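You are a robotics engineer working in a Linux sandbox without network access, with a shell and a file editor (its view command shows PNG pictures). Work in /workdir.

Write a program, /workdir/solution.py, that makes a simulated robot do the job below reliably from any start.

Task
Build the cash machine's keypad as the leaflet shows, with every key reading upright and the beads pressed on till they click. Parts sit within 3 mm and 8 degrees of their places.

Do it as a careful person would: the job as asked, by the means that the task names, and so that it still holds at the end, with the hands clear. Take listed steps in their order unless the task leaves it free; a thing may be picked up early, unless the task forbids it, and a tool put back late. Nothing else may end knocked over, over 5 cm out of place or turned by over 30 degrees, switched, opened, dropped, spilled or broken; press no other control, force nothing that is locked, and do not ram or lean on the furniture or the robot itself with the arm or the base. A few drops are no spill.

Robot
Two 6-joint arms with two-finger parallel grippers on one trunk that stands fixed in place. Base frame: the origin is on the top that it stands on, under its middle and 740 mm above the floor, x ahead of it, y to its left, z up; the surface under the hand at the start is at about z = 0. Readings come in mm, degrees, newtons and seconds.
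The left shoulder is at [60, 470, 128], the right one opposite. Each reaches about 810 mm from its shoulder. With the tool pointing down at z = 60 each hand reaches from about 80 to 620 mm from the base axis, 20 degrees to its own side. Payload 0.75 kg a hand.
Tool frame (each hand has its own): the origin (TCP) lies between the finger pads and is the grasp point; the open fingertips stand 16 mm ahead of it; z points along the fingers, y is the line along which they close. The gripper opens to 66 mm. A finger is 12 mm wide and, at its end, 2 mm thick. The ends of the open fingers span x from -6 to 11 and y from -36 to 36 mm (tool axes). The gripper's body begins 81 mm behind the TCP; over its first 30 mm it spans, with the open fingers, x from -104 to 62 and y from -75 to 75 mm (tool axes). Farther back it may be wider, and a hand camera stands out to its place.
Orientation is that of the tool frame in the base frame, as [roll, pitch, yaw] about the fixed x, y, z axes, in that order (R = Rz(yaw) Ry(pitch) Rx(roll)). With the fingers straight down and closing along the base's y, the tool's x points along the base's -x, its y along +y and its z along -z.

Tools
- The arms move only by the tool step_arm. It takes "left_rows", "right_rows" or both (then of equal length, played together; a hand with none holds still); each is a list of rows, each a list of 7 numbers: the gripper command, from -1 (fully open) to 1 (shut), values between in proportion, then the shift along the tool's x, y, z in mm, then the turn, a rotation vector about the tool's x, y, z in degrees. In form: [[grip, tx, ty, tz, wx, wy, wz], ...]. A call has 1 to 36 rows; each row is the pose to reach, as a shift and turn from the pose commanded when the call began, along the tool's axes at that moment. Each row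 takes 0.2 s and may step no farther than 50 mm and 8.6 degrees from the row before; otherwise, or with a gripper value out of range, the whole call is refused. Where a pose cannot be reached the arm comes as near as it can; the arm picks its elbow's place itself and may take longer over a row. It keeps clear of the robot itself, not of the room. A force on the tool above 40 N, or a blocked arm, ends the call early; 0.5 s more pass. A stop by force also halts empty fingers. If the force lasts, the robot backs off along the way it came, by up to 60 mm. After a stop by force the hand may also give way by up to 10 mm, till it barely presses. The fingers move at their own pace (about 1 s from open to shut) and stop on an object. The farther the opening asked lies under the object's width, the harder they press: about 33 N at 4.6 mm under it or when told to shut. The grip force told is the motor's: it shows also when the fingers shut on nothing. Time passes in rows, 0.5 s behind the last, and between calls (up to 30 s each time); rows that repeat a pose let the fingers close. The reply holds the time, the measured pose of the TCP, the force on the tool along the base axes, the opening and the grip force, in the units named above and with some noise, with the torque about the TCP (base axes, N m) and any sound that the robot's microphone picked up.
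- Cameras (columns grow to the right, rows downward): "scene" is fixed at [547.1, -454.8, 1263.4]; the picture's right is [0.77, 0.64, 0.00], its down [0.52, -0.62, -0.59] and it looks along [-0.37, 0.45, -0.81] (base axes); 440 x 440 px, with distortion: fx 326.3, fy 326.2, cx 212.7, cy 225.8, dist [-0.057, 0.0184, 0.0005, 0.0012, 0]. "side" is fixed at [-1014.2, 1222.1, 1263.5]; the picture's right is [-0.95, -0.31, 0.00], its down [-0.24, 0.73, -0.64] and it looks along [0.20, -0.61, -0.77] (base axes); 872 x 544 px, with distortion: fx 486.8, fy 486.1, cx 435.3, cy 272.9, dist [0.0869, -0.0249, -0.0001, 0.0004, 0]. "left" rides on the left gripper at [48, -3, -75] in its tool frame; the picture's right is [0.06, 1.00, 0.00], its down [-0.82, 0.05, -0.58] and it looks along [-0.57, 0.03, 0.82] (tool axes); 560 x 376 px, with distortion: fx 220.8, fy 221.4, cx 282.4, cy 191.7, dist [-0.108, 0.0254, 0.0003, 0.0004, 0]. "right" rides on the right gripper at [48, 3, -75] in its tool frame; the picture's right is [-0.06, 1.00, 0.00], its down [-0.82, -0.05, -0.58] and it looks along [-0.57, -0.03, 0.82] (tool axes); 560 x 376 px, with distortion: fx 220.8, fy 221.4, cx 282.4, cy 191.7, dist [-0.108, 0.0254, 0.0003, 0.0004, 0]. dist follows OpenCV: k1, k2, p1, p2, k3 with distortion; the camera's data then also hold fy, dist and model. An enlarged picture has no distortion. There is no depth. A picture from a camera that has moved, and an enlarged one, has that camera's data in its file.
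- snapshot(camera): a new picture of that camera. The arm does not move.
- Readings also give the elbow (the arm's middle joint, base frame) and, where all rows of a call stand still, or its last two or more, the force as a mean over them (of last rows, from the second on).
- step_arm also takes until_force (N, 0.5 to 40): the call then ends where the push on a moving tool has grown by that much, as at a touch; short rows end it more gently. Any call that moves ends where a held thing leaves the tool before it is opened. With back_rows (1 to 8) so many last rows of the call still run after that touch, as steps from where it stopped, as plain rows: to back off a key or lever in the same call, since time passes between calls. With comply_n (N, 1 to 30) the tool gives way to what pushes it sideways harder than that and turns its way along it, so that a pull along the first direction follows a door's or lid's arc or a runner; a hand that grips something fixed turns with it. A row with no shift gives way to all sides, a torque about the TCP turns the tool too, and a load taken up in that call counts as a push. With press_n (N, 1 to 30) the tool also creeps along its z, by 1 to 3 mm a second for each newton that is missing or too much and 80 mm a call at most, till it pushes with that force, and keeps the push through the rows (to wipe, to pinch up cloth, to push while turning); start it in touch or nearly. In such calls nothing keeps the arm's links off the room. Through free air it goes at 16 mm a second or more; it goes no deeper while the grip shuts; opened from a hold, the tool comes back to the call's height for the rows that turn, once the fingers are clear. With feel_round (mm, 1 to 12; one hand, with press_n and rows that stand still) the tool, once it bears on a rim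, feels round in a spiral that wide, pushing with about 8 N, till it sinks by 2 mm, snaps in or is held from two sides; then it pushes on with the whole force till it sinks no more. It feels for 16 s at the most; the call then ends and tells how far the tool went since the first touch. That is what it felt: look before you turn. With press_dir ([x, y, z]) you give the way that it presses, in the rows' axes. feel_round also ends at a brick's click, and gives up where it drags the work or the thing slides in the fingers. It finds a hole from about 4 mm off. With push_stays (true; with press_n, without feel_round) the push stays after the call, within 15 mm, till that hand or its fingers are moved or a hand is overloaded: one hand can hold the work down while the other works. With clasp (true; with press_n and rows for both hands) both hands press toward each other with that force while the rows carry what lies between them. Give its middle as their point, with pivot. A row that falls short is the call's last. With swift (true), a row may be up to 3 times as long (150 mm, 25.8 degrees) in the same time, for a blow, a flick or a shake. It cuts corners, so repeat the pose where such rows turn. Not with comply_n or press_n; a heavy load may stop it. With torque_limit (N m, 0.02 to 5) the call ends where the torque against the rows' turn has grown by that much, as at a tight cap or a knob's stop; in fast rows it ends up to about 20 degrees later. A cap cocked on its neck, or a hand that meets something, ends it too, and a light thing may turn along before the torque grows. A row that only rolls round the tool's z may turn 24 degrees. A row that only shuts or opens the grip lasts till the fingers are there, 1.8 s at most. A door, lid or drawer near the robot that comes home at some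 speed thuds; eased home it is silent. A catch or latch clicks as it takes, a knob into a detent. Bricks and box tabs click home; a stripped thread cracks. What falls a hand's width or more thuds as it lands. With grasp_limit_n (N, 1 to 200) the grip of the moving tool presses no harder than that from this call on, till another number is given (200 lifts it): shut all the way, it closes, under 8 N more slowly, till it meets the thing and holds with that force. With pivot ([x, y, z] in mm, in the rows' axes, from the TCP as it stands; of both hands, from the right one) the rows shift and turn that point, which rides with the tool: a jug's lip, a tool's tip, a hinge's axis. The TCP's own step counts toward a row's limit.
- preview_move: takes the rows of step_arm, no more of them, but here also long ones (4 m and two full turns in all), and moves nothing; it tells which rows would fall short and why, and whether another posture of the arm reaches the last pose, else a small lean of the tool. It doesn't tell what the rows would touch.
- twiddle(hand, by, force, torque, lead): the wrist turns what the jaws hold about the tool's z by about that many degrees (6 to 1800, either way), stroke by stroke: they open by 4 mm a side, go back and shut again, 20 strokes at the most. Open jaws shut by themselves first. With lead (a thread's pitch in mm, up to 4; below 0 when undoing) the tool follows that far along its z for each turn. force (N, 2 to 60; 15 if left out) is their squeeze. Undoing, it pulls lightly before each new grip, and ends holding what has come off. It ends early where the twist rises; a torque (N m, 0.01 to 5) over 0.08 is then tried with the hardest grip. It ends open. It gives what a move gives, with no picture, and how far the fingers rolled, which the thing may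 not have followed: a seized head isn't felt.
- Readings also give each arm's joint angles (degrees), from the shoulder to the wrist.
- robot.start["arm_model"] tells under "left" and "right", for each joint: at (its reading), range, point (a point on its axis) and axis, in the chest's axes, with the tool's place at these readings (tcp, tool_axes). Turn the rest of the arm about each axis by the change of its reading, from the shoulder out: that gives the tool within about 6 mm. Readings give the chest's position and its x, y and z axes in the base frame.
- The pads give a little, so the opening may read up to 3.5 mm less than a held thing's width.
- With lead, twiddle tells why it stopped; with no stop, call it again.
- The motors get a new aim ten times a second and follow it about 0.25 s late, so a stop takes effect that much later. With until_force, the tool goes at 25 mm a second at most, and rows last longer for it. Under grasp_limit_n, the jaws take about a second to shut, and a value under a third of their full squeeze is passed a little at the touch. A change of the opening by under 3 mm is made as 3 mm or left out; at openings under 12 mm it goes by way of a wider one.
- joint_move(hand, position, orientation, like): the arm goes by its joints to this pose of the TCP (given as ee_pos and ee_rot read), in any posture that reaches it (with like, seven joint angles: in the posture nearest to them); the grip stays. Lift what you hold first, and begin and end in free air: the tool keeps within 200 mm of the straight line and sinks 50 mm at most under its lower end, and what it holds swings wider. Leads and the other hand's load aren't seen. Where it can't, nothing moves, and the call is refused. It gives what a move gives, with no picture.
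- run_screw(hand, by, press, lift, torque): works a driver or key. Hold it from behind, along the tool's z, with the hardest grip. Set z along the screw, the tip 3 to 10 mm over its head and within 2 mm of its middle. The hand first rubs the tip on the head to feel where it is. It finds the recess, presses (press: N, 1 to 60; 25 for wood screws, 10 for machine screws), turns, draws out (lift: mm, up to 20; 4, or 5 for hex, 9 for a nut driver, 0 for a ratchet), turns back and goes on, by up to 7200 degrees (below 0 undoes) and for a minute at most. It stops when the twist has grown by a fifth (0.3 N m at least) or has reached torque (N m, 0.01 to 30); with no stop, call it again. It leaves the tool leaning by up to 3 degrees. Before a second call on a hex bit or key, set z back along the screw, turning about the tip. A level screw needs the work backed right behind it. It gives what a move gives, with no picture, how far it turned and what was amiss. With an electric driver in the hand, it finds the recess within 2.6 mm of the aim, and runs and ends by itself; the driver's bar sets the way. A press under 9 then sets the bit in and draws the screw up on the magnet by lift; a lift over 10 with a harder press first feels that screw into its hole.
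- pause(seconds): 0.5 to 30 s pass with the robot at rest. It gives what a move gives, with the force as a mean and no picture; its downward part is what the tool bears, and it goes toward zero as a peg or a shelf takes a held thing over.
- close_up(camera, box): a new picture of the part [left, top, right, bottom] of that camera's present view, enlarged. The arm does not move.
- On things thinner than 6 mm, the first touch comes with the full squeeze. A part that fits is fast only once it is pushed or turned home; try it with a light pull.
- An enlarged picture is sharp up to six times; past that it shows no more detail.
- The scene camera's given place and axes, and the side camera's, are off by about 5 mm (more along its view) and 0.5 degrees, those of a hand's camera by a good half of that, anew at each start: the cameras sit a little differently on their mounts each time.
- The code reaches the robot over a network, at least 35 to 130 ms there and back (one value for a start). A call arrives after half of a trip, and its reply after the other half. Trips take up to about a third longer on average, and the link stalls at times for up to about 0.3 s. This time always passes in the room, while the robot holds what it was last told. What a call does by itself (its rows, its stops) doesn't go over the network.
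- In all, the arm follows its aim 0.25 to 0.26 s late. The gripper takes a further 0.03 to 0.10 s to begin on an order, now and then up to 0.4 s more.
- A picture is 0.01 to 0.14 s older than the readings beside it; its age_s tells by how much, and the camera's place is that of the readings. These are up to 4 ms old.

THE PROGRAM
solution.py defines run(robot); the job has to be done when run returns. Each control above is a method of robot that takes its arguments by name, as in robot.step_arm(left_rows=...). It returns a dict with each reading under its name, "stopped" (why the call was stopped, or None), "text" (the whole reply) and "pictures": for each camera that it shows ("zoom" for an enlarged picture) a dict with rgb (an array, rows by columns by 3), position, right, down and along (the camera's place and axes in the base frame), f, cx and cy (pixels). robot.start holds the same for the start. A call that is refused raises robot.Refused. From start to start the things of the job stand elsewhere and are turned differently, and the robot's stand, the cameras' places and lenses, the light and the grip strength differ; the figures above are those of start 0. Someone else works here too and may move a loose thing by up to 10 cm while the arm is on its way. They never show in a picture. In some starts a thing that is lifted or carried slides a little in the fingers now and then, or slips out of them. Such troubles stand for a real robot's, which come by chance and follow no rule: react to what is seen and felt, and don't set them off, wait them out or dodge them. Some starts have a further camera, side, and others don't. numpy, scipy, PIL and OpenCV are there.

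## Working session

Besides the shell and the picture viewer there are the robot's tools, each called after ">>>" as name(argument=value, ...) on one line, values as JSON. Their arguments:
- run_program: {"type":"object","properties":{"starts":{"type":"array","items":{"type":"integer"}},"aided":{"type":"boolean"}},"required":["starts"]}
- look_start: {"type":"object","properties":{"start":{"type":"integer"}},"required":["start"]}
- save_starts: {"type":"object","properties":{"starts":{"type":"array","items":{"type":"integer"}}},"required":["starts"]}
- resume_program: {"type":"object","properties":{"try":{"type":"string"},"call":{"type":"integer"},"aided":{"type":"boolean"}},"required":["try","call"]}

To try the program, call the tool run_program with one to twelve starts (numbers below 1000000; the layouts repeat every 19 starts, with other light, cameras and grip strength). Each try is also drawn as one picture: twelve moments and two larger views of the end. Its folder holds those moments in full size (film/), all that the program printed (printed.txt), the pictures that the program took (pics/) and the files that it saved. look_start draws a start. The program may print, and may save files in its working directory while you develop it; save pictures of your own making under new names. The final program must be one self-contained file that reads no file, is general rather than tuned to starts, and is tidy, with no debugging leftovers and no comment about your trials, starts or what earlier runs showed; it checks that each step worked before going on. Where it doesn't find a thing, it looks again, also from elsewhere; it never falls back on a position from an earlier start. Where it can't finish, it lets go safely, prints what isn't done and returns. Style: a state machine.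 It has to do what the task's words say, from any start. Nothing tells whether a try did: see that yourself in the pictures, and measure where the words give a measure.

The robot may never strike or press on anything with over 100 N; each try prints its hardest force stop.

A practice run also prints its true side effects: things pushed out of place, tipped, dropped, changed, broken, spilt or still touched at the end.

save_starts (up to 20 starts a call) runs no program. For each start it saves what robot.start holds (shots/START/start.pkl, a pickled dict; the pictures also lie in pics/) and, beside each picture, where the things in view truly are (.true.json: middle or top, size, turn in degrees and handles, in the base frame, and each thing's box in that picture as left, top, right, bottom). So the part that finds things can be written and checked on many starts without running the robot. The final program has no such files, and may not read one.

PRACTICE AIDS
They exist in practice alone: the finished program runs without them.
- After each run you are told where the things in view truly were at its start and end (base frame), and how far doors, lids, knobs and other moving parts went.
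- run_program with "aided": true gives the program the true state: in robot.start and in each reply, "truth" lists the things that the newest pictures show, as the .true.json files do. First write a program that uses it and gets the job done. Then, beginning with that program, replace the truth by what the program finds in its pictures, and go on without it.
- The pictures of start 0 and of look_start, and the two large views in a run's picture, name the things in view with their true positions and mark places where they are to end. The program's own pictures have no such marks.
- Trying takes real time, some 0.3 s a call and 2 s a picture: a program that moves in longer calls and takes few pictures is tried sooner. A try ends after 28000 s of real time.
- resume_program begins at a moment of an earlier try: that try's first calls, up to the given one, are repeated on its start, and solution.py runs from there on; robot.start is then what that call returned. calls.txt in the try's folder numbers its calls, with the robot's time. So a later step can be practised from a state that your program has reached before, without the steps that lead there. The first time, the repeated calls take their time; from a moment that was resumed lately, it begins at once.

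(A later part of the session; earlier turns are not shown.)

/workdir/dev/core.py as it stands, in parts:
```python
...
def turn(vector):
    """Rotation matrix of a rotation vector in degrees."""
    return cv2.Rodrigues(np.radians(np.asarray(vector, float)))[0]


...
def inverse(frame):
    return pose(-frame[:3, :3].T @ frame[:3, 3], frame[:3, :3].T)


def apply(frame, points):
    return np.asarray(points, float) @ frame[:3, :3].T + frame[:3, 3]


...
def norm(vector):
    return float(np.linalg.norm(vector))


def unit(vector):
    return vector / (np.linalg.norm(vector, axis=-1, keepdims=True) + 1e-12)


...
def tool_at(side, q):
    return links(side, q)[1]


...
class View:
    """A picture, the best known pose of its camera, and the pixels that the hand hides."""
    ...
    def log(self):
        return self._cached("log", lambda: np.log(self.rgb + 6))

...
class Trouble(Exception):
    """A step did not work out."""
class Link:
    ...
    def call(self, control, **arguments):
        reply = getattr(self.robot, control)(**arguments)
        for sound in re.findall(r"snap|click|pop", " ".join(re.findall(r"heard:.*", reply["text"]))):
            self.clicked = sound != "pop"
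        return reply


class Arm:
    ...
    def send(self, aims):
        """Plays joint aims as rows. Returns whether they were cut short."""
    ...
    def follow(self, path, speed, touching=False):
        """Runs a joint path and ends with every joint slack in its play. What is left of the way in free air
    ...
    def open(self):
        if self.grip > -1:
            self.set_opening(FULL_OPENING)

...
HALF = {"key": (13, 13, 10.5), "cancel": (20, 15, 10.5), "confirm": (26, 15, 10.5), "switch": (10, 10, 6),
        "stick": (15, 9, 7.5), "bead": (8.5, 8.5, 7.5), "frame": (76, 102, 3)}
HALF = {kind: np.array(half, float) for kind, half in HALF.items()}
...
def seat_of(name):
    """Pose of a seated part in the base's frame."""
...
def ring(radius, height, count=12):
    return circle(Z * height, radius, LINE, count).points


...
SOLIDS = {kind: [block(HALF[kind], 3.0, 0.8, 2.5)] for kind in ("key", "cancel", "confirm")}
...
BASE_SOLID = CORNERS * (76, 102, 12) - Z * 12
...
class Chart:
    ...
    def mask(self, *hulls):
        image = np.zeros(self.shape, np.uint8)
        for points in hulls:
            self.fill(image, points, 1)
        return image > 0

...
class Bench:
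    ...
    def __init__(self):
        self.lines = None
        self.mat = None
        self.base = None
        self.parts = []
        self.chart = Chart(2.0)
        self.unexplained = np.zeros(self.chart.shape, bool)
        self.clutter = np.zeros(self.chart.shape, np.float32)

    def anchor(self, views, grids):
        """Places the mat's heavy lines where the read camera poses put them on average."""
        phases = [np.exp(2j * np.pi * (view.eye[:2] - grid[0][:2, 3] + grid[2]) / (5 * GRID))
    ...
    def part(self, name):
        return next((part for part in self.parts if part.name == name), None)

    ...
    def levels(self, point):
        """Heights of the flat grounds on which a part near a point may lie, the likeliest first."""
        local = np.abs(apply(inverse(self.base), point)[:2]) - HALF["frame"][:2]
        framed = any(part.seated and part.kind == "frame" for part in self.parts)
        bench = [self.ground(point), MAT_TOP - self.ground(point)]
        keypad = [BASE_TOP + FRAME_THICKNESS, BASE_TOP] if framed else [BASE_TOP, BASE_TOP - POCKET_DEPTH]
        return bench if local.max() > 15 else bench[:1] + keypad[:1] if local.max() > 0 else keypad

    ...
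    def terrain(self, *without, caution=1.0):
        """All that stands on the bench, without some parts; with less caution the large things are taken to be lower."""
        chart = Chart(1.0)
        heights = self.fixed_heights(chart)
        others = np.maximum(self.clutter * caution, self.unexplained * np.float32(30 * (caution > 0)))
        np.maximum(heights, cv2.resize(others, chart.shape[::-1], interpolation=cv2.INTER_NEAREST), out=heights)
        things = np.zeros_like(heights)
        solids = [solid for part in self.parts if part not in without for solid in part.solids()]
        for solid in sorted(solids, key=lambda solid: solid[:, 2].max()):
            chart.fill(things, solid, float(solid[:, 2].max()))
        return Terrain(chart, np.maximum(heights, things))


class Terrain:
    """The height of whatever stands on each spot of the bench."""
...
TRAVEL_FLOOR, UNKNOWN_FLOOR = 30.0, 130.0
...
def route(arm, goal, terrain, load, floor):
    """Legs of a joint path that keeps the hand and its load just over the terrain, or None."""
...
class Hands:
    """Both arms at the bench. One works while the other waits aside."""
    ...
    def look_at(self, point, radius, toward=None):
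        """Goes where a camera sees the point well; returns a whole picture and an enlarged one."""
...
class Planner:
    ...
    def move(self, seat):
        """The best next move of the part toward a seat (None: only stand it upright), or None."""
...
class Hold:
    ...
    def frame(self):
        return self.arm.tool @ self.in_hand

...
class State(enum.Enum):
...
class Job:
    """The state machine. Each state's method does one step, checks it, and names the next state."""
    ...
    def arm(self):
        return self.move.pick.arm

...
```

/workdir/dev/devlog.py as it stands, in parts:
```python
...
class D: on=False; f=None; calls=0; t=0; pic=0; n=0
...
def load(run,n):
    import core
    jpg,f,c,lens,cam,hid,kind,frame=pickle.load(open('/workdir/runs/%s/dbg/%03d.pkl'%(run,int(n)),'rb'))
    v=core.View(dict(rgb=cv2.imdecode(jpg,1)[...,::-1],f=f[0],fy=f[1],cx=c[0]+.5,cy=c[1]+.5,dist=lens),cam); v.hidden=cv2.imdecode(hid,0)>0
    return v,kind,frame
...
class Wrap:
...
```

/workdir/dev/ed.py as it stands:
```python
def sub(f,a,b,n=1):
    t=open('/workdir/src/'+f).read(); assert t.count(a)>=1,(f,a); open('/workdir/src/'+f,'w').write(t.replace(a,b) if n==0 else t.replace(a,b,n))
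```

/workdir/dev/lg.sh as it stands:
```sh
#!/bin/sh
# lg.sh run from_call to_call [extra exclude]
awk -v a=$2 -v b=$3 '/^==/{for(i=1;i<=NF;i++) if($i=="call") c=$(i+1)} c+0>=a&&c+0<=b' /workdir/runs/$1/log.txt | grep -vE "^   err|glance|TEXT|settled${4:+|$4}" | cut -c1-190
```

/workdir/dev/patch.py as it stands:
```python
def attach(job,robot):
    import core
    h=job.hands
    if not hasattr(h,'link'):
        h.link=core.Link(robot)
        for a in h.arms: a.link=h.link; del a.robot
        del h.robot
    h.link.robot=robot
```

View /workdir/v/a.png

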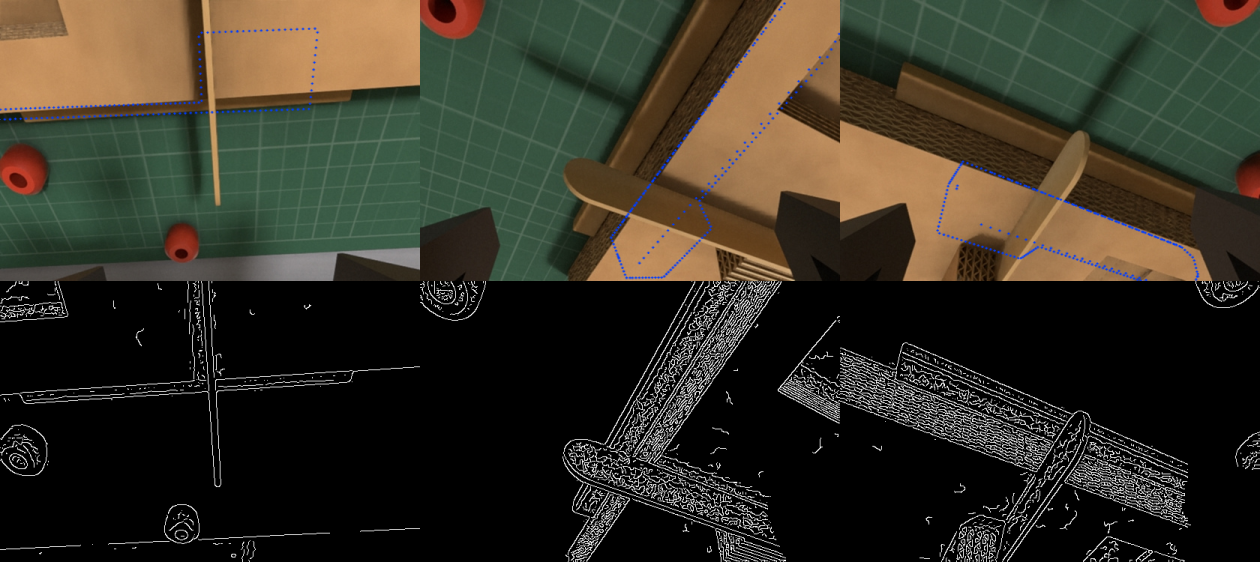

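```bash
cd /workdir/dev; cat > /tmp/e3.py <<'E'
from ed import sub
sub('h_bench.py','''        self.clutter = np.zeros(self.chart.shape, np.float32)

''','''        self.clutter = np.zeros(self.chart.shape, np.float32)
        self.fallen = None

''')
sub('h_bench.py','''        return Terrain(chart, np.maximum(heights, things))''','''        np.maximum(heights, things, out=heights)
        if self.fallen is not None:
            heights += 35 * chart.mask(self.fallen + ring(170, 0))
        return Terrain(chart, heights)''')
E
PYTHONPATH=. python3 /tmp/e3.py; sh build.sh
cat >> patch.py <<'E'
    if not hasattr(job.bench,'fallen'): job.bench.fallen=None
E
cat > chaos.py <<'E'
"""development only: lets go of parts in mid-carry, to practise finding them again"""
import core,os,pickle,gzip,re,copy,cv2
from core import *
from devlog import D,log
RNG=np.random.default_rng(abs(hash(os.getcwd()))%10**6)
def install(job,decide):
    plain=core.Hands.travel
    def travel(self,arm,goal,load=np.zeros((0,3)),terrain=None):
        if not(len(load) and job.hold and decide(job)): return plain(self,arm,goal,load,terrain)
        legs=route(arm,goal,terrain,load,TRAVEL_FLOOR)
        if legs is None: return plain(self,arm,goal,load,terrain)
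        k=max(range(len(legs)),key=lambda i:norm(tool_at(arm.side,legs[i][0])[:2,3]-tool_at(arm.side,legs[i][-1])[:2,3]))
        for leg in legs[:k]: arm.follow(leg,24.)
        path=legs[k]; m=60 if job.part.kind=='frame' else 5
        on=[i for i,q in enumerate(path) if (np.abs(apply(inverse(job.bench.base),tool_at(arm.side,q)[:3,3]))[:2]<HALF['frame'][:2]+m).all()]
        cut=max(int(RNG.choice(on or [len(path)//2]))-1,1)
        arm.follow(path[:cut],24.)
        arm.grip=float(1-2*min(job.hold.origin.grasp.width+7,66)/66)
        with contextlib.suppress(Trouble): arm.follow(path[cut:cut+3] or path[-1:],24.)
        arm.send([arm.aim]*3)
        log('CHAOS drop',job.part.kind,job.hold.frame[:3,3]); job.dropped=getattr(job,'dropped',0)+1
        raise Trouble('chaos')
    core.Hands.travel=travel
def pack(v):
    jpg=cv2.imencode('.jpg',v.rgb.astype(np.uint8)[...,::-1],[cv2.IMWRITE_JPEG_QUALITY,97,cv2.IMWRITE_JPEG_SAMPLING_FACTOR,cv2.IMWRITE_JPEG_SAMPLING_FACTOR_444])[1]
    return jpg,v.focal,v.centre,v.lens,v.camera,cv2.imencode('.png',v.hidden.astype(np.uint8))[1],v.registered
def unpack(t):
    jpg,f,c,lens,cam,hid,reg=t
    v=core.View(dict(rgb=cv2.imdecode(jpg,1)[...,::-1],f=f[0],fy=f[1],cx=c[0]+.5,cy=c[1]+.5,dist=lens),cam); v.hidden=cv2.imdecode(hid,0)>0; v.registered=reg
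    return v
def save(bench,kind,frame,wides,closes,truth=None):
    os.makedirs('drops',exist_ok=True); n=len(os.listdir('drops'))
    with gzip.open('drops/%d.pkl'%n,'wb',1) as f: pickle.dump((bench,kind,frame,[pack(v) for v in wides],[pack(v) for v in closes],truth),f)
def loadcase(fn):
    b,k,f,w,c,t=pickle.load(gzip.open(fn)); b.fallen=None
    return b,k,f,[unpack(x) for x in w],[unpack(x) for x in c],t
def record(job,part,frame):
    hands,bench=job.hands,job.bench
    bench.parts=[p for p in bench.parts if p is not part]
    middle=apply(frame,np.concatenate(SOLIDS[part.kind]).mean(0)); bench.fallen=middle
    point=np.r_[middle[:2],bench.levels(middle)[0]+10]; W,C,toward=[],[],None; truth=[]
    for k in range(4):
        try: w,c=hands.look_at(point,70,toward)
        except Trouble: break
        W.append(w);C.append(c); truth=hands.link.call('snapshot',camera='scene').get('truth') if k==3 else truth
        toward=unit(turn(Z*120*len(C))@unit((C[0].eye-point)*(1,1,0))+1.2*Z)
    save(bench,part.kind,frame,W,C,truth)
E
cat > x3.py <<'E'
import traceback,core,chaos
from core import *
from devlog import D,Wrap,log
def run(robot):
    D.f=open('log.txt','w'); job=Job(Wrap(robot))
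    chaos.install(job,lambda j:j.move.final and j.step in('stick','frame') and j.stance is j.move.put)
    def lose(self,part,place):
        if not hasattr(self,'lastframe'): return plain(self,part,place)
        f=self.lastframe; del self.lastframe
        chaos.record(self,part,f); log('RECORDED',part.kind)
        if part.kind=='frame': return State.END
        self.bench.fallen=None; self.bench.clutter[self.bench.chart.mask(apply(self.bench.base,BASE_SOLID))]=52
        part.seated=True; part.pose=self.bench.base@seat_of('stick'); self.bench.parts.append(part)
        self.bench.clutter[:]=np.where(self.bench.clutter==52,0,self.bench.clutter)
        return State.CHOOSE
    def recover(self):
        if self.hold: self.lastframe=self.hold.frame
        return rec(self)
    plain,rec=Job.lose,Job.recover; Job.lose=lose; Job.recover=recover
    try: job.run()
    except Exception: traceback.print_exc(file=D.f)
E
cd ..; cat > solution.py <<'E'
import sys
sys.path.insert(0,'/workdir/dev')
from x3 import run
E
```

```text
(no output)
```

>>> run_program(starts=[0,15,18,31,36,45,49,85], aided=true)

```text
start 0: the program ran to its end; ended at 473 s after 309 calls; force stops 0; side effects: paint shirt on the floor; paint shirt was pushed out of place; picture: runs/023_start0/film.png
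truly, at the start (base frame, mm): push switch middle [336.0, 220.0, 16.0], turned -101.0 degrees; spring stick middle [425.0, 252.0, 23.0], turned -102.0 degrees; key frame middle [350.0, -215.0, 23.0], turned -90.0 degrees; number one key middle [205.0, 401.0, 19.0], turned 33.0 degrees; number two key middle [103.0, 18.0, 11.0], turned -165.0 degrees; number three key middle [172.0, 67.0, 19.0], turned 1.0 degrees; number four key middle [458.0, 322.0, 15.0], turned 127.0 degrees; number five key middle [229.0, -210.0, 19.0], turned 42.0 degrees; number six key middle [142.0, 141.0, 13.0], turned 78.0 degrees; number seven key middle [94.0, -117.0, 11.0], turned -172.0 degrees; number eight key middle [331.0, 387.0, 19.0], turned -135.0 degrees; number nine key middle [399.0, 56.0, 19.0], turned 159.0 degrees; cancel key middle [418.0, 418.0, 19.0], turned 44.0 degrees; confirm key middle [169.0, -251.0, 19.0], turned 87.0 degrees; red bead middle [406.0, 205.0, 16.0], turned 13.0 degrees; red bead middle [410.0, 0.0, 16.0], turned 53.0 degrees
truly, at the end (base frame, mm): push switch middle [309.0, 200.0, 22.0], turned 179.0 degrees; spring stick middle [379.0, 236.0, 41.0], turned -73.0 degrees; key frame middle [399.0, 4.0, 23.0], turned -91.0 degrees; number one key middle [272.0, 616.0, 19.0], turned 33.0 degrees; number two key middle [103.0, 18.0, 11.0], turned -165.0 degrees; number three key middle [235.0, 282.0, 19.0], turned 1.0 degrees; number four key middle [522.0, 394.0, 11.0], turned -1.0 degrees; number five key middle [288.0, 4.0, 19.0], turned 41.0 degrees; number six key middle [142.0, 141.0, 13.0], turned 78.0 degrees; number seven key middle [94.0, -117.0, 11.0], turned -172.0 degrees; number eight key middle [398.0, 600.0, 19.0], turned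 -136.0 degrees; number nine key middle [461.0, 267.0, 19.0], turned 158.0 degrees; cancel key middle [486.0, 629.0, 19.0], turned 44.0 degrees; confirm key middle [227.0, -36.0, 19.0], turned 86.0 degrees; red bead middle [471.0, 211.0, 16.0], turned 52.0 degrees; folded red t-shirt middle [310.0, -503.0, 31.0], turned -89.0 degrees
Trouble at stick: chaos
Trouble at stick: a move of the left arm was cut short
Trouble at frame: chaos
Not done: frame, bead 1, bead 2, bead 3, 1, 2, 3, 4, 5, 6, 7, 8, 9, confirm, cancel

start 15: the program ran to its end; ended at 363 s after 238 calls; force stops 0; side effects: none; picture: runs/023_start15/film.png
truly, at the start (base frame, mm): push switch middle [508.0, 143.0, 11.0], turned -72.0 degrees; spring stick middle [406.0, 165.0, 16.0], turned -90.0 degrees; key frame middle [400.0, -315.0, 23.0], turned -90.0 degrees; number one key middle [441.0, 303.0, 19.0], turned -90.0 degrees; number two key middle [149.0, -125.0, 11.0], turned -19.0 degrees; number three key middle [228.0, 251.0, 19.0], turned 129.0 degrees; number four key middle [389.0, 298.0, 19.0], turned 102.0 degrees; number five key middle [327.0, -445.0, 19.0], turned 167.0 degrees; number six key middle [297.0, 323.0, 19.0], turned -146.0 degrees; number seven key middle [201.0, -155.0, 11.0], turned 90.0 degrees; number eight key middle [219.0, 79.0, 19.0], turned 60.0 degrees; number nine key middle [451.0, 117.0, 19.0], turned 109.0 degrees; cancel key middle [298.0, 231.0, 19.0], turned 130.0 degrees; confirm key middle [199.0, -373.0, 16.0], turned -72.0 degrees; red bead middle [430.0, 51.0, 16.0], turned 122.0 degrees; red bead middle [446.0, -88.0, 16.0], turned -149.0 degrees
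truly, at the end (base frame, mm): push switch middle [298.0, -116.0, 22.0], turned 179.0 degrees; spring stick middle [326.0, -99.0, 26.0], turned 128.0 degrees; key frame middle [393.0, -202.0, 38.0], turned -91.0 degrees; number one key middle [441.0, 303.0, 19.0], turned -90.0 degrees; number two key middle [149.0, -125.0, 11.0], turned -19.0 degrees; number three key middle [228.0, 251.0, 19.0], turned 129.0 degrees; number five key middle [327.0, -445.0, 19.0], turned 167.0 degrees; number seven key middle [201.0, -155.0, 11.0], turned 90.0 degrees; number eight key middle [219.0, 79.0, 19.0], turned 60.0 degrees; number nine key middle [451.0, 117.0, 19.0], turned 109.0 degrees; cancel key middle [298.0, 231.0, 19.0], turned 130.0 degrees; confirm key middle [199.0, -373.0, 16.0], turned -72.0 degrees; red bead middle [430.0, 51.0, 16.0], turned 122.0 degrees; red bead middle [446.0, -88.0, 16.0], turned -149.0 degrees; red bead middle [517.0, 53.0, 8.0], turned 84.0 degrees; yellow painting t-shirt middle [355.0, 471.0, 35.0], its own corners (two of the hem, then the upper outer ends) [[359.0, 552.0, 2.0], [378.0, 476.0, 1.0], [257.0, 455.0, 1.0], [428.0, 532.0, 3.0]], the middle of its top edge [302.0, 379.0, 2.0], 17% lying open
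Trouble at stick: chaos
Trouble at frame: chaos
Not done: frame, bead 1, bead 2, bead 3, 1, 2, 3, 4, 5, 6, 7, 8, 9, confirm, cancel

start 18: the program ran to its end; ended at 466 s after 305 calls; force stops 0; side effects: none; picture: runs/023_start18/film.png
truly, at the start (base frame, mm): push switch middle [508.0, -11.0, 11.0], turned -83.0 degrees; spring stick middle [407.0, 215.0, 16.0], turned -90.0 degrees; key frame middle [400.0, -265.0, 23.0], turned -90.0 degrees; number one key middle [250.0, 167.0, 19.0], turned -111.0 degrees; number two key middle [216.0, -83.0, 19.0], turned 136.0 degrees; number three key middle [277.0, 283.0, 19.0], turned 65.0 degrees; number four key middle [480.0, 317.0, 19.0], turned 31.0 degrees; number five key middle [241.0, -302.0, 19.0], turned -93.0 degrees; number six key middle [305.0, 358.0, 19.0], turned 81.0 degrees; number seven key middle [140.0, -59.0, 11.0], turned -58.0 degrees; number eight key middle [493.0, 259.0, 19.0], turned 136.0 degrees; number nine key middle [521.0, 20.0, 13.0], turned 79.0 degrees; cancel key middle [357.0, 269.0, 19.0], turned 38.0 degrees; confirm key middle [248.0, -382.0, 19.0], turned -109.0 degrees; red bead middle [440.0, 161.0, 16.0], turned 118.0 degrees; red bead middle [487.0, 188.0, 16.0], turned 0.0 degrees
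truly, at the end (base frame, mm): push switch middle [298.0, -65.0, 22.0], turned -90.0 degrees; spring stick middle [388.0, -76.0, 36.0], turned 144.0 degrees; key frame middle [411.0, -108.0, 42.0], turned -107.0 degrees; number one key middle [250.0, 167.0, 19.0], turned -111.0 degrees; number two key middle [216.0, -83.0, 19.0], turned 136.0 degrees; number three key middle [277.0, 283.0, 19.0], turned 65.0 degrees; number four key middle [480.0, 317.0, 19.0], turned 31.0 degrees; number five key middle [241.0, -302.0, 19.0], turned -93.0 degrees; number six key middle [305.0, 358.0, 19.0], turned 81.0 degrees; number seven key middle [140.0, -59.0, 11.0], turned -58.0 degrees; number eight key middle [493.0, 259.0, 19.0], turned 136.0 degrees; number nine key middle [521.0, 20.0, 13.0], turned 79.0 degrees; cancel key middle [357.0, 269.0, 19.0], turned 38.0 degrees; confirm key middle [248.0, -382.0, 19.0], turned -109.0 degrees; red bead middle [440.0, 161.0, 16.0], turned 118.0 degrees; red bead middle [487.0, 188.0, 16.0], turned 0.0 degrees
Trouble at stick: chaos
Trouble at stick: chaos
Trouble at frame: chaos
Not done: frame, bead 1, bead 2, bead 3, 1, 2, 3, 4, 5, 6, 7, 8, 9, confirm, cancel

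start 31: the program ran to its end; ended at 344 s after 234 calls; force stops 0; side effects: none; picture: runs/023_start31/film.png
truly, at the start (base frame, mm): push switch middle [474.0, -188.0, 16.0], turned 159.0 degrees; spring stick middle [407.0, 115.0, 16.0], turned -90.0 degrees; key frame middle [400.0, -365.0, 23.0], turned -90.0 degrees; number one key middle [502.0, 167.0, 16.0], turned -32.0 degrees; number two key middle [128.0, -173.0, 11.0], turned -97.0 degrees; number three key middle [271.0, 251.0, 19.0], turned -174.0 degrees; number four key middle [351.0, 154.0, 19.0], turned 82.0 degrees; number five key middle [193.0, -466.0, 13.0], turned -87.0 degrees; number six key middle [441.0, 276.0, 19.0], turned 6.0 degrees; number seven key middle [205.0, -332.0, 15.0], turned 60.0 degrees; number eight key middle [277.0, 58.0, 19.0], turned -147.0 degrees; number nine key middle [355.0, 67.0, 19.0], turned -164.0 degrees; cancel key middle [322.0, 234.0, 19.0], turned -162.0 degrees; confirm key middle [265.0, -336.0, 19.0], turned -179.0 degrees; red bead middle [484.0, 67.0, 16.0], turned -89.0 degrees; red bead middle [451.0, 57.0, 16.0], turned 46.0 degrees
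truly, at the end (base frame, mm): push switch middle [297.0, -166.0, 22.0], turned 90.0 degrees; spring stick middle [296.0, 14.0, 33.0], turned -130.0 degrees; key frame middle [382.0, -212.0, 41.0], turned -90.0 degrees; number one key middle [502.0, 167.0, 16.0], turned -31.0 degrees; number two key middle [128.0, -173.0, 11.0], turned -97.0 degrees; number three key middle [271.0, 251.0, 19.0], turned -174.0 degrees; number four key middle [351.0, 154.0, 19.0], turned 82.0 degrees; number five key middle [193.0, -466.0, 13.0], turned -87.0 degrees; number six key middle [441.0, 276.0, 19.0], turned 6.0 degrees; number seven key middle [205.0, -332.0, 15.0], turned 60.0 degrees; number eight key middle [277.0, 58.0, 19.0], turned -147.0 degrees; number nine key middle [355.0, 67.0, 19.0], turned -164.0 degrees; cancel key middle [322.0, 234.0, 19.0], turned -162.0 degrees; confirm key middle [265.0, -336.0, 19.0], turned -179.0 degrees; red bead middle [484.0, 67.0, 16.0], turned -89.0 degrees; red bead middle [451.0, 57.0, 16.0], turned 46.0 degrees
Trouble at stick: chaos
Trouble at frame: chaos
Not done: frame, bead 1, bead 2, bead 3, 1, 2, 3, 4, 5, 6, 7, 8, 9, confirm, cancel

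start 36: the program ran to its end; ended at 338 s after 224 calls; force stops 0; side effects: none; picture: runs/023_start36/film.png
truly, at the start (base frame, mm): push switch middle [403.0, -45.0, 16.0], turned 149.0 degrees; spring stick middle [357.0, 215.0, 16.0], turned -90.0 degrees; key frame middle [350.0, -265.0, 23.0], turned -90.0 degrees; number one key middle [182.0, 125.0, 19.0], turned 48.0 degrees; number two key middle [241.0, -155.0, 19.0], turned 106.0 degrees; number three key middle [158.0, 199.0, 16.0], turned 134.0 degrees; number four key middle [224.0, 283.0, 19.0], turned -176.0 degrees; number five key middle [187.0, -312.0, 19.0], turned -59.0 degrees; number six key middle [204.0, 359.0, 19.0], turned 110.0 degrees; number seven key middle [94.0, -88.0, 11.0], turned -55.0 degrees; number eight key middle [253.0, 365.0, 19.0], turned -49.0 degrees; number nine key middle [322.0, 146.0, 19.0], turned 159.0 degrees; cancel key middle [158.0, 311.0, 17.0], turned 78.0 degrees; confirm key middle [162.0, -250.0, 18.0], turned -91.0 degrees; red bead middle [383.0, -87.0, 16.0], turned -20.0 degrees; red bead middle [467.0, 67.0, 8.0], turned 96.0 degrees
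truly, at the end (base frame, mm): push switch middle [248.0, -66.0, 22.0], turned 90.0 degrees; spring stick middle [342.0, 25.0, 26.0], turned -88.0 degrees; key frame middle [290.0, -25.0, 45.0], turned -90.0 degrees; number one key middle [182.0, 125.0, 19.0], turned 48.0 degrees; number two key middle [241.0, -155.0, 19.0], turned 106.0 degrees; number three key middle [158.0, 199.0, 16.0], turned 134.0 degrees; number four key middle [224.0, 283.0, 19.0], turned -176.0 degrees; number five key middle [187.0, -312.0, 19.0], turned -59.0 degrees; number six key middle [204.0, 359.0, 19.0], turned 110.0 degrees; number seven key middle [94.0, -88.0, 11.0], turned -55.0 degrees; number eight key middle [253.0, 365.0, 19.0], turned -49.0 degrees; number nine key middle [322.0, 146.0, 19.0], turned 159.0 degrees; cancel key middle [158.0, 311.0, 17.0], turned 78.0 degrees; confirm key middle [162.0, -250.0, 18.0], turned -91.0 degrees; red bead middle [383.0, -87.0, 16.0], turned -20.0 degrees; red bead middle [467.0, 67.0, 8.0], turned 96.0 degrees
Trouble at stick: chaos
Trouble at frame: chaos
Not done: frame, bead 1, bead 2, bead 3, 1, 2, 3, 4, 5, 6, 7, 8, 9, confirm, cancel

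start 45: the program ran to its end; ended at 390 s after 256 calls; force stops 0; side effects: none; picture: runs/023_start45/film.png
truly, at the start (base frame, mm): push switch middle [484.0, -167.0, 16.0], turned 130.0 degrees; spring stick middle [498.0, 70.0, 16.0], turned 163.0 degrees; key frame middle [400.0, -365.0, 23.0], turned -90.0 degrees; number one key middle [393.0, 128.0, 19.0], turned 4.0 degrees; number two key middle [138.0, -289.0, 11.0], turned -32.0 degrees; number three key middle [205.0, 167.0, 15.0], turned 16.0 degrees; number four key middle [407.0, 230.0, 19.0], turned 113.0 degrees; number five key middle [266.0, -446.0, 19.0], turned 42.0 degrees; number six key middle [456.0, 185.0, 19.0], turned -50.0 degrees; number seven key middle [67.0, -132.0, 11.0], turned -152.0 degrees; number eight key middle [209.0, 83.0, 17.0], turned -131.0 degrees; number nine key middle [446.0, -233.0, 19.0], turned 72.0 degrees; cancel key middle [238.0, 286.0, 17.0], turned 164.0 degrees; confirm key middle [203.0, -478.0, 16.0], turned -150.0 degrees; red bead middle [351.0, 47.0, 16.0], turned 140.0 degrees; red bead middle [487.0, -100.0, 16.0], turned 86.0 degrees
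truly, at the end (base frame, mm): push switch middle [298.0, -165.0, 22.0], turned 90.0 degrees; spring stick middle [358.0, -125.0, 40.0], turned -106.0 degrees; key frame middle [366.0, -166.0, 52.0], turned -91.0 degrees; number one key middle [393.0, 128.0, 19.0], turned 4.0 degrees; number two key middle [138.0, -289.0, 11.0], turned -32.0 degrees; number three key middle [205.0, 167.0, 15.0], turned 16.0 degrees; number four key middle [407.0, 230.0, 19.0], turned 113.0 degrees; number five key middle [266.0, -446.0, 19.0], turned 42.0 degrees; number six key middle [456.0, 185.0, 19.0], turned -50.0 degrees; number seven key middle [67.0, -132.0, 11.0], turned -152.0 degrees; number eight key middle [141.0, 142.0, 11.0], turned -157.0 degrees; number nine key middle [446.0, -233.0, 19.0], turned 72.0 degrees; cancel key middle [238.0, 287.0, 17.0], turned 164.0 degrees; confirm key middle [203.0, -478.0, 16.0], turned -150.0 degrees; red bead middle [351.0, 47.0, 16.0], turned 140.0 degrees; red bead middle [487.0, -100.0, 16.0], turned 86.0 degrees
Trouble at stick: chaos
Trouble at frame: chaos
Not done: frame, bead 1, bead 2, bead 3, 1, 2, 3, 4, 5, 6, 7, 8, 9, confirm, cancel

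start 49: the program ran to its end; ended at 469 s after 332 calls; force stops 0; side effects: none; picture: runs/023_start49/film.png
truly, at the start (base frame, mm): push switch middle [388.0, -172.0, 16.0], turned -164.0 degrees; spring stick middle [359.0, 148.0, 16.0], turned -90.0 degrees; key frame middle [350.0, -315.0, 23.0], turned -90.0 degrees; number one key middle [280.0, 322.0, 19.0], turned -66.0 degrees; number two key middle [89.0, -213.0, 11.0], turned 88.0 degrees; number three key middle [420.0, 252.0, 19.0], turned 95.0 degrees; number four key middle [190.0, 296.0, 19.0], turned 158.0 degrees; number five key middle [220.0, -431.0, 19.0], turned 153.0 degrees; number six key middle [190.0, 175.0, 19.0], turned 37.0 degrees; number seven key middle [239.0, -252.0, 19.0], turned 133.0 degrees; number eight key middle [311.0, 201.0, 19.0], turned -70.0 degrees; number nine key middle [427.0, 51.0, 19.0], turned 11.0 degrees; cancel key middle [260.0, 172.0, 19.0], turned -21.0 degrees; confirm key middle [155.0, -348.0, 16.0], turned -159.0 degrees; red bead middle [466.0, -95.0, 8.0], turned 73.0 degrees; red bead middle [457.0, -133.0, 8.0], turned 66.0 degrees
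truly, at the end (base frame, mm): push switch middle [248.0, -116.0, 22.0], turned 180.0 degrees; spring stick middle [301.0, -98.0, 38.0], turned -74.0 degrees; key frame middle [315.0, -112.0, 48.0], turned -96.0 degrees; number one key middle [280.0, 322.0, 19.0], turned -66.0 degrees; number two key middle [89.0, -213.0, 11.0], turned 88.0 degrees; number three key middle [420.0, 252.0, 19.0], turned 95.0 degrees; number four key middle [190.0, 296.0, 19.0], turned 158.0 degrees; number five key middle [220.0, -431.0, 19.0], turned 153.0 degrees; number six key middle [190.0, 175.0, 19.0], turned 37.0 degrees; number seven key middle [202.0, -207.0, 19.0], turned 149.0 degrees; number eight key middle [311.0, 201.0, 19.0], turned -70.0 degrees; number nine key middle [427.0, 51.0, 19.0], turned 11.0 degrees; cancel key middle [260.0, 172.0, 19.0], turned -21.0 degrees; confirm key middle [155.0, -348.0, 16.0], turned -159.0 degrees; red bead middle [466.0, -95.0, 8.0], turned 73.0 degrees; red bead middle [457.0, -133.0, 8.0], turned 66.0 degrees
Trouble at stick: chaos
Trouble at frame: chaos
Not done: frame, bead 1, bead 2, bead 3, 1, 2, 3, 4, 5, 6, 7, 8, 9, confirm, cancel

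start 85: the program ran to its end; ended at 527 s after 371 calls; force stops 0; side effects: none; picture: runs/023_start85/film.png
truly, at the start (base frame, mm): push switch middle [492.0, 29.0, 16.0], turned 20.0 degrees; spring stick middle [407.0, 115.0, 16.0], turned -90.0 degrees; key frame middle [400.0, -365.0, 23.0], turned -90.0 degrees; number one key middle [428.0, 270.0, 19.0], turned -127.0 degrees; number two key middle [173.0, -218.0, 11.0], turned 51.0 degrees; number three key middle [347.0, 291.0, 15.0], turned 1.0 degrees; number four key middle [403.0, 160.0, 19.0], turned 43.0 degrees; number five key middle [206.0, -475.0, 16.0], turned -137.0 degrees; number six key middle [228.0, 179.0, 19.0], turned -180.0 degrees; number seven key middle [108.0, -197.0, 11.0], turned -108.0 degrees; number eight key middle [477.0, 204.0, 19.0], turned 3.0 degrees; number nine key middle [424.0, 56.0, 19.0], turned 89.0 degrees; cancel key middle [259.0, 246.0, 19.0], turned 146.0 degrees; confirm key middle [260.0, -359.0, 19.0], turned -136.0 degrees; red bead middle [388.0, 21.0, 16.0], turned -14.0 degrees; red bead middle [474.0, -82.0, 16.0], turned -150.0 degrees
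truly, at the end (base frame, mm): push switch middle [299.0, -165.0, 22.0], turned 0.0 degrees; spring stick middle [323.0, -88.0, 40.0], turned -107.0 degrees; key frame middle [378.0, -202.0, 37.0], turned -91.0 degrees; number one key middle [428.0, 270.0, 19.0], turned -127.0 degrees; number two key middle [173.0, -218.0, 11.0], turned 51.0 degrees; number three key middle [347.0, 291.0, 15.0], turned 1.0 degrees; number four key middle [403.0, 160.0, 19.0], turned 43.0 degrees; number five key middle [206.0, -475.0, 16.0], turned -137.0 degrees; number six key middle [228.0, 179.0, 19.0], turned -180.0 degrees; number seven key middle [108.0, -197.0, 11.0], turned -108.0 degrees; number eight key middle [394.0, 223.0, 19.0], turned 24.0 degrees; number nine key middle [424.0, 56.0, 19.0], turned 89.0 degrees; cancel key middle [259.0, 246.0, 19.0], turned 146.0 degrees; confirm key middle [260.0, -359.0, 19.0], turned -136.0 degrees; red bead middle [469.0, 66.0, 16.0], turned 82.0 degrees; red bead middle [388.0, 21.0, 16.0], turned -14.0 degrees
Trouble at switch: the switch does not go into its seat
Trouble at stick: chaos
Trouble at frame: chaos
Not done: frame, bead 1, bead 2, bead 3, 1, 2, 3, 4, 5, 6, 7, 8, 9, confirm, cancel
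```

```bash
cd /workdir; grep -n "CHAOS" runs/023_start0/log.txt; awk '/CHAOS drop stick/{f=1} f' runs/023_start0/log.txt | grep -vE "pic |plate" | head -50 | cut -c1-200; sh dev/lg.sh 023_start85 100 260 "pic|plate|refit|miss|in hand" | grep -A24 "SEAT switch" | cut -c1-120 | head -48
```

```text
263:CHAOS drop stick [331.3 2.1 44.8]
352:CHAOS drop frame [364.0 14.6 62.5]
CHAOS drop stick [331.3 2.1 44.8]
TROUBLE chaos
== RECOVER stick call 203 t 302 cpu 40
   recover 17.00 [331.2 2.0 44.5]
   err left 0 2 [-0.2 -0.5 5.3 2.8 -4.1 -0.4] [0.3 1.1 -2.3]
   STOPPED stopped in row 16 (left hand): the held thing left the tool; the commanded pose is now the measured one
   TEXT ['stopped in row 16 (left hand): the held thing left the tool; the commanded pose is now the measured one']
TROUBLE a move of the left arm was cut short
== RECOVER stick call 206 t 310 cpu 40
   recover 0.00 [431.3 270.3 53.2]
   err left 0 7 [-0.3 -0.3 5.1 -0.3 -1.9 -0.0] [-1.9 0.6 -2.3]
   err left 0 2 [-0.1 0.2 1.5 -1.3 -3.4 -0.8] [0.1 -0.6 -0.9]
   glance left False [0.0 0.0 0.0 0.0 0.0 0.0] [-29.0 12.0 101.0 -3.0 67.0 153.0]
   err left 0 23 [2.0 -2.1 -1.1 -1.7 3.1 2.9] [0.4 0.4 2.1]
   glance left True [-0.1 0.1 0.7 -12.2 -13.0 -0.5] [-18.0 -3.0 125.0 -43.0 37.0 73.0]
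   err left 0 25 [1.1 5.6 -4.7 -0.4 4.6 1.2] [0.8 0.3 -1.6]
   glance left True [0.7 1.0 1.1 -2.3 2.2 1.3] [-39.0 17.0 97.0 18.0 74.0 -105.0]
   err left 0 44 [-0.3 4.6 -0.6 0.9 1.3 -1.9] [-0.4 0.2 -3.0]
   glance left True [0.0 0.2 0.3 -1.6 2.0 -1.8] [-22.0 29.0 78.0 -10.0 93.0 162.0]
RECORDED stick
== CHOOSE stick call 226 t 342 cpu 42
 move frame right final cost 2.02 lean 0.00 0.16 gaps 7 7 caution 1.00
== PICK frame call 226 t 342 cpu 42
   err left 0 33 [5.3 -11.3 6.3 -3.7 -3.2 5.6] [-2.6 1.3 1.2]
   err right 0 17 [1.6 6.2 -3.5 1.6 1.7 2.0] [-0.3 1.8 -2.5]
   glance right False [0.0 0.0 0.0 0.0 0.0 0.0] [39.0 10.0 108.0 3.0 62.0 129.0]
   refit frame 0.01 0.61 0.00 [-8.2 -0.8 5.2 -5.4 5.2 0.6]
== CHOOSE frame call 232 t 357 cpu 44
== SURVEY frame call 232 t 357 cpu 44
   err right 0 17 [-2.0 -3.2 2.4 4.8 -4.3 -0.9] [-0.0 0.9 0.0]
   err left 0 2 [4.5 -0.9 4.5 -3.0 -2.6 4.8] [-0.7 0.9 -1.9]
   err left 0 10 [-2.4 -5.3 -2.5 5.2 0.6 0.4] [0.3 1.2 2.3]
   err left 0 4 [-4.8 3.4 4.8 0.0 -6.4 -2.5] [-0.1 -2.2 -3.9]
   err left 0 4 [1.5 -0.1 3.1 0.3 -1.4 1.0] [-0.2 1.1 -1.6]
   err left 0 4 [0.8 1.6 -1.4 -1.2 3.9 -0.2] [-0.5 0.3 -0.4]
   err left 0 8 [-2.9 7.8 -4.2 4.2 4.5 -2.2] [-0.1 -1.5 -4.4]
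   err left 0 4 [2.7 3.2 -2.7 3.9 -0.5 1.4] [3.6 1.1 -1.2]
   err left 0 4 [-5.4 1.8 -3.1 4.4 3.5 -4.0] [-2.0 -1.2 0.3]
   err left 0 4 [-3.9 0.1 -3.3 5.6 1.4 -4.7] [-0.3 -0.5 1.1]
   err left 0 11 [8.0 -1.1 0.9 -6.4 -3.2 7.4] [0.9 0.8 0.1]
   err right 0 10 [-1.5 -1.8 -2.7 -3.3 -1.6 -1.9] [1.9 -0.2 1.5]
   err right 0 4 [1.2 1.0 5.3 3.0 0.6 -0.6] [-2.4 0.2 -3.1]
   err right 0 4 [-2.6 0.9 0.4 3.4 2.1 -2.0] [-0.5 -0.5 -0.6]
   err right 0 4 [-2.6 -1.2 1.8 2.9 2.0 -3.1] [-1.2 -1.3 -0.5]
   err right 0 8 [2.9 9.4 -7.6 -3.9 4.3 2.4] [0.7 2.5 -3.7]
   err right 0 4 [0.5 2.3 0.9 -3.7 -1.5 -0.7] [1.1 -0.0 -2.3]
   err right 0 4 [1.4 3.8 -3.9 -3.6 0.2 1.9] [1.1 1.5 -0.6]
   err right 0 4 [0.8 -1.8 1.5 -6.9 0.8 -1.2] [1.3 -1.8 -0.2]
== CHOOSE frame call 268 t 405 cpu 48
 move frame right final cost 10.60 lean 0.00 0.21 gaps 4 7 caution 1.00
== SEAT switch call 138 t 208 cpu 36
   down [-0.3 0.1 -0.2 -0.5 -0.9 -2.9] [-0.3 0.4 5.5]
   down [0.3 -0.1 -0.4 -0.0 0.2 -2.6] [1.8 4.9 8.1]
   down [0.0 0.2 -0.4 -0.5 -0.0 -2.6] [-0.4 0.3 7.1]
   down [0.1 0.0 -0.3 -0.7 -0.2 -2.9] [-3.5 -4.5 6.8]
   down [0.0 0.2 -0.3 0.3 -0.5 -2.8] [-0.6 -0.4 6.4]
   down [0.1 0.1 -0.6 -0.5 -1.4 -2.8] [-0.9 1.0 8.3]
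   down [0.0 0.1 -0.1 -0.3 0.3 -2.5] [0.0 0.1 8.3]
   down [0.2 0.2 -0.2 -1.3 -1.4 -3.1] [-0.2 -0.2 7.5]
   down [0.1 0.3 -0.4 1.1 1.0 -2.8] [-0.2 0.2 6.7]
   down [0.0 0.5 0.2 -1.4 0.3 -2.5] [2.2 7.0 7.3]
   down [-0.0 -0.0 -0.2 1.0 -0.3 -2.6] [-2.1 -0.3 7.8]
   down [0.1 0.3 0.2 -1.5 -0.1 -2.4] [0.4 2.7 7.4]
   down [-0.2 0.1 -0.2 1.4 -0.4 -2.8] [1.5 3.1 5.8]
   down [-0.1 0.0 -0.3 0.1 -1.8 -2.6] [0.5 0.8 5.4]
   down [0.1 0.0 -0.4 -0.7 1.5 -2.7] [1.6 5.1 8.1]
   down [0.0 0.2 -0.3 -0.3 -0.0 -2.8] [-4.7 -8.5 6.3]
TROUBLE the switch does not go into its seat
== RECOVER switch call 239 t 323 cpu 41
   recover 18.70 [301.7 -165.7 28.0]
== CHOOSE switch call 249 t 339 cpu 41
 move switch right final cost 47.83 lean 30.00 29.91 gaps 7 5 caution 1.00
== PICK switch call 249 t 339 cpu 42
   at grasp [-0.1 0.2 0.2 -0.5 -0.1 -0.7]
   shut 18.70 20.00
```

View /workdir/runs/023_start0/film.png

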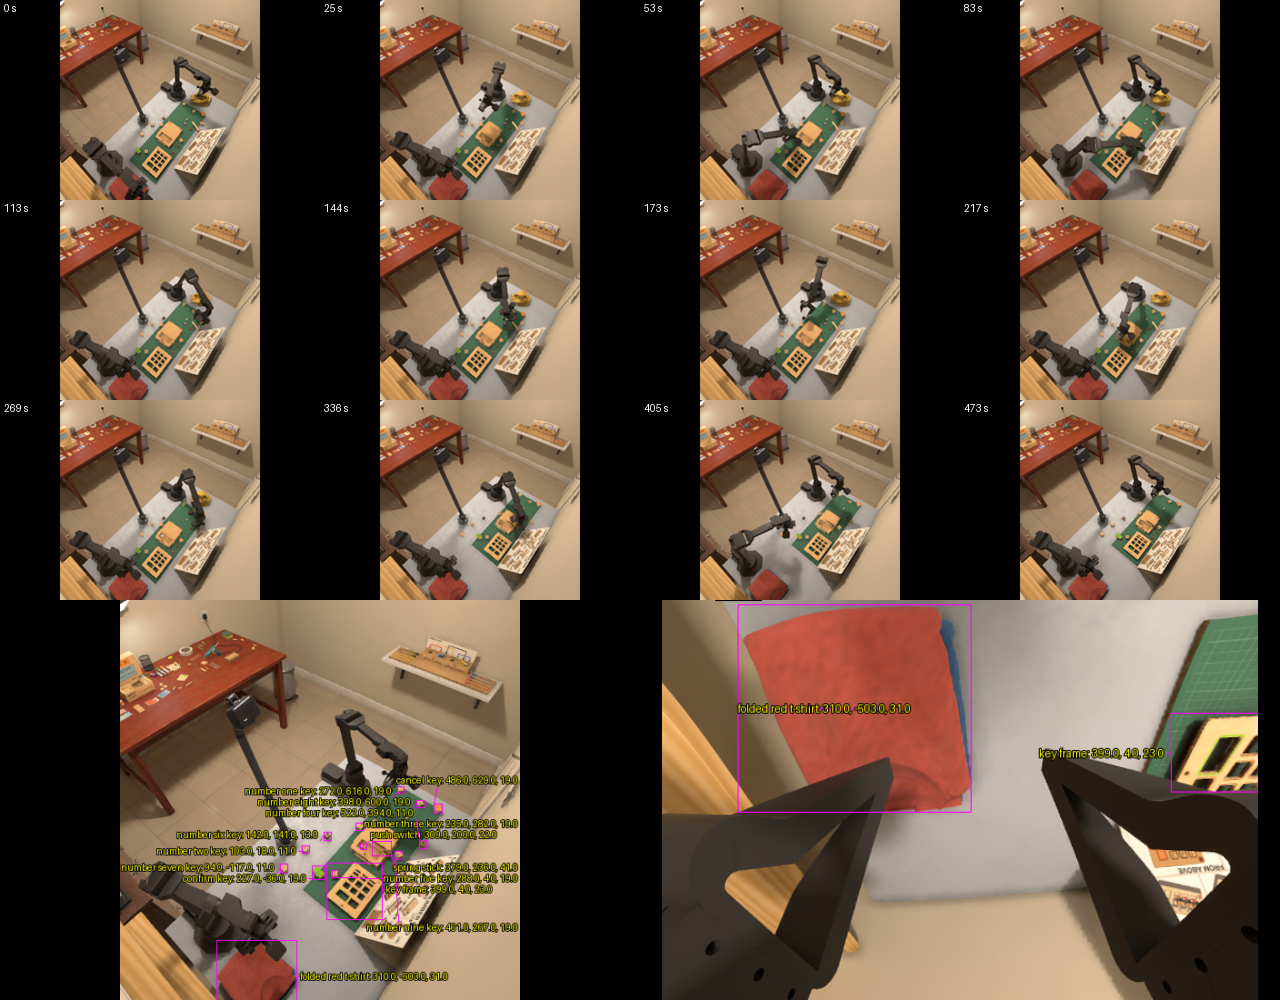

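```bash
cd /workdir; sh dev/lg.sh 023_start85 117 150 | head -32 | cut -c1-140; echo; sh dev/lg.sh 023_start85 249 285 "miss"| head -40| cut -c1-140
```

```text
== CHOOSE None call 125 t 191 cpu 35
 move switch right final cost 44.60 lean 30.00 30.00 gaps 7 5 caution 1.00
== PICK switch call 125 t 191 cpu 36
   refit switch 1.00 1.00 0.98 [0.0 -0.2 -0.3 0.3 0.1 -1.2]
      pic 22 call 129
   at grasp [-0.1 0.1 0.1 -0.6 -0.5 -3.3]
   shut 18.70 20.00
   refit switch 1.00 1.00 0.97 [-0.6 -0.2 0.0 -0.2 -0.2 -0.0]
      pic 23 call 138
   in hand [-0.5 0.1 -0.3 2.0 -0.1 -2.6]
== SEAT switch call 138 t 208 cpu 36
   refit switch 0.98 1.00 0.96 [0.0 0.3 -0.1 -0.0 0.1 -0.0]
      pic 24 call 144
   in hand [-0.8 0.0 -0.4 1.9 -0.1 -2.6]
   plate 0.97 0.33 [0.0 0.0 0.1 -0.1 -0.1 0.1]
      pic 25 call 144
   miss [-0.2 -0.2 0.5 -0.5 -0.0 -6.6]
   down [-0.3 0.1 -0.2 -0.5 -0.9 -2.9] [-0.3 0.4 5.5]
   refit switch 0.96 1.00 0.96 [0.0 0.2 0.0 -0.0 -0.0 -0.0]
      pic 26 call 151
   in hand [-1.0 0.0 -0.5 1.9 -0.1 -2.6]
   plate 0.98 0.32 [-0.0 -0.0 0.1 -0.1 0.0 0.1]
      pic 27 call 151
   miss [0.0 -0.2 0.1 0.3 0.8 -1.1]
   down [0.3 -0.1 -0.4 -0.0 0.2 -2.6] [1.8 4.9 8.1]
   refit switch 0.97 1.00 0.96 [0.0 0.1 -0.0 -0.0 -0.0 -0.0]
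      pic 28 call 156
   in hand [-1.1 -0.0 -0.5 1.9 -0.1 -2.6]
   plate 0.96 0.33 [0.0 -0.0 0.1 0.0 0.1 0.2]
      pic 29 call 156
   miss [-0.1 -0.0 0.2 -0.5 -0.6 -0.4]
   down [0.0 0.2 -0.4 -0.5 -0.0 -2.6] [-0.4 0.3 7.1]

== CHOOSE switch call 249 t 339 cpu 41
 move switch right final cost 47.83 lean 30.00 29.91 gaps 7 5 caution 1.00
== PICK switch call 249 t 339 cpu 42
   refit switch 1.00 1.00 0.98 [0.2 -0.4 0.3 0.1 0.4 -1.4]
      pic 57 call 253
   at grasp [-0.1 0.2 0.2 -0.5 -0.1 -0.7]
   shut 18.70 20.00
   refit switch 1.00 1.00 0.97 [-0.5 -0.2 0.2 -0.5 -0.3 -0.1]
      pic 58 call 261
   in hand [-0.4 0.2 -0.5 0.2 -0.0 -0.6]
== SEAT switch call 261 t 352 cpu 42
   plate 0.89 0.34 [0.3 0.1 0.1 1.7 2.0 -1.3]
      pic 59 call 265
   refit switch 0.99 1.00 0.96 [-0.4 0.0 -0.0 -0.1 -0.1 -0.0]
      pic 60 call 266
   in hand [-0.8 0.1 -0.6 0.2 -0.1 -0.6]
   plate 0.91 0.24 [0.0 -0.0 0.0 -0.2 -0.0 0.0]
      pic 61 call 266
   down [-0.2 0.5 -0.0 -0.8 -0.0 -0.5] [-1.8 -4.9 3.5]
== CHECK switch call 270 t 367 cpu 43
   plate 0.94 0.33 [-0.1 0.1 0.1 0.4 0.4 0.0]
      pic 62 call 272
   refit switch 0.88 1.00 0.96 [0.7 7.0 0.4 -0.0 0.6 -1.1]
      pic 63 call 272
CHECK switch 0 [0.7 7.0 0.4 -0.0 0.6 -1.1]
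   plate 0.94 0.53 [0.1 0.1 0.1 0.4 -0.1 0.2]
      pic 64 call 276
   refit switch 0.97 1.00 0.60 [-1.3 -1.5 -0.1 0.9 0.4 -0.5]
      pic 65 call 276
CHECK switch 1 [-1.3 -1.5 -0.1 0.9 0.4 -0.5]
== CHOOSE switch call 276 t 372 cpu 44
 move stick left [277.0 60.2 15.5] cost 50.07 lean 10.00 10.00 gaps 7 7 caution 1.00
== PICK stick call 276 t 372 cpu 44
   refit stick 1.00 0.65 0.99 [-0.1 0.1 0.2 0.1 0.3 0.1]
      pic 66 call 282
   at grasp [0.1 -0.1 -0.2 0.1 -0.1 0.4]
   shut 17.10 18
   plate 0.00 0.00 [0.0 0.0 0.0 0.0 0.0 0.0]
      pic 67 call 288
   refit stick 1.00 0.64 0.99 [-0.1 0.1 0.0 0.1 -0.0 0.4]
```

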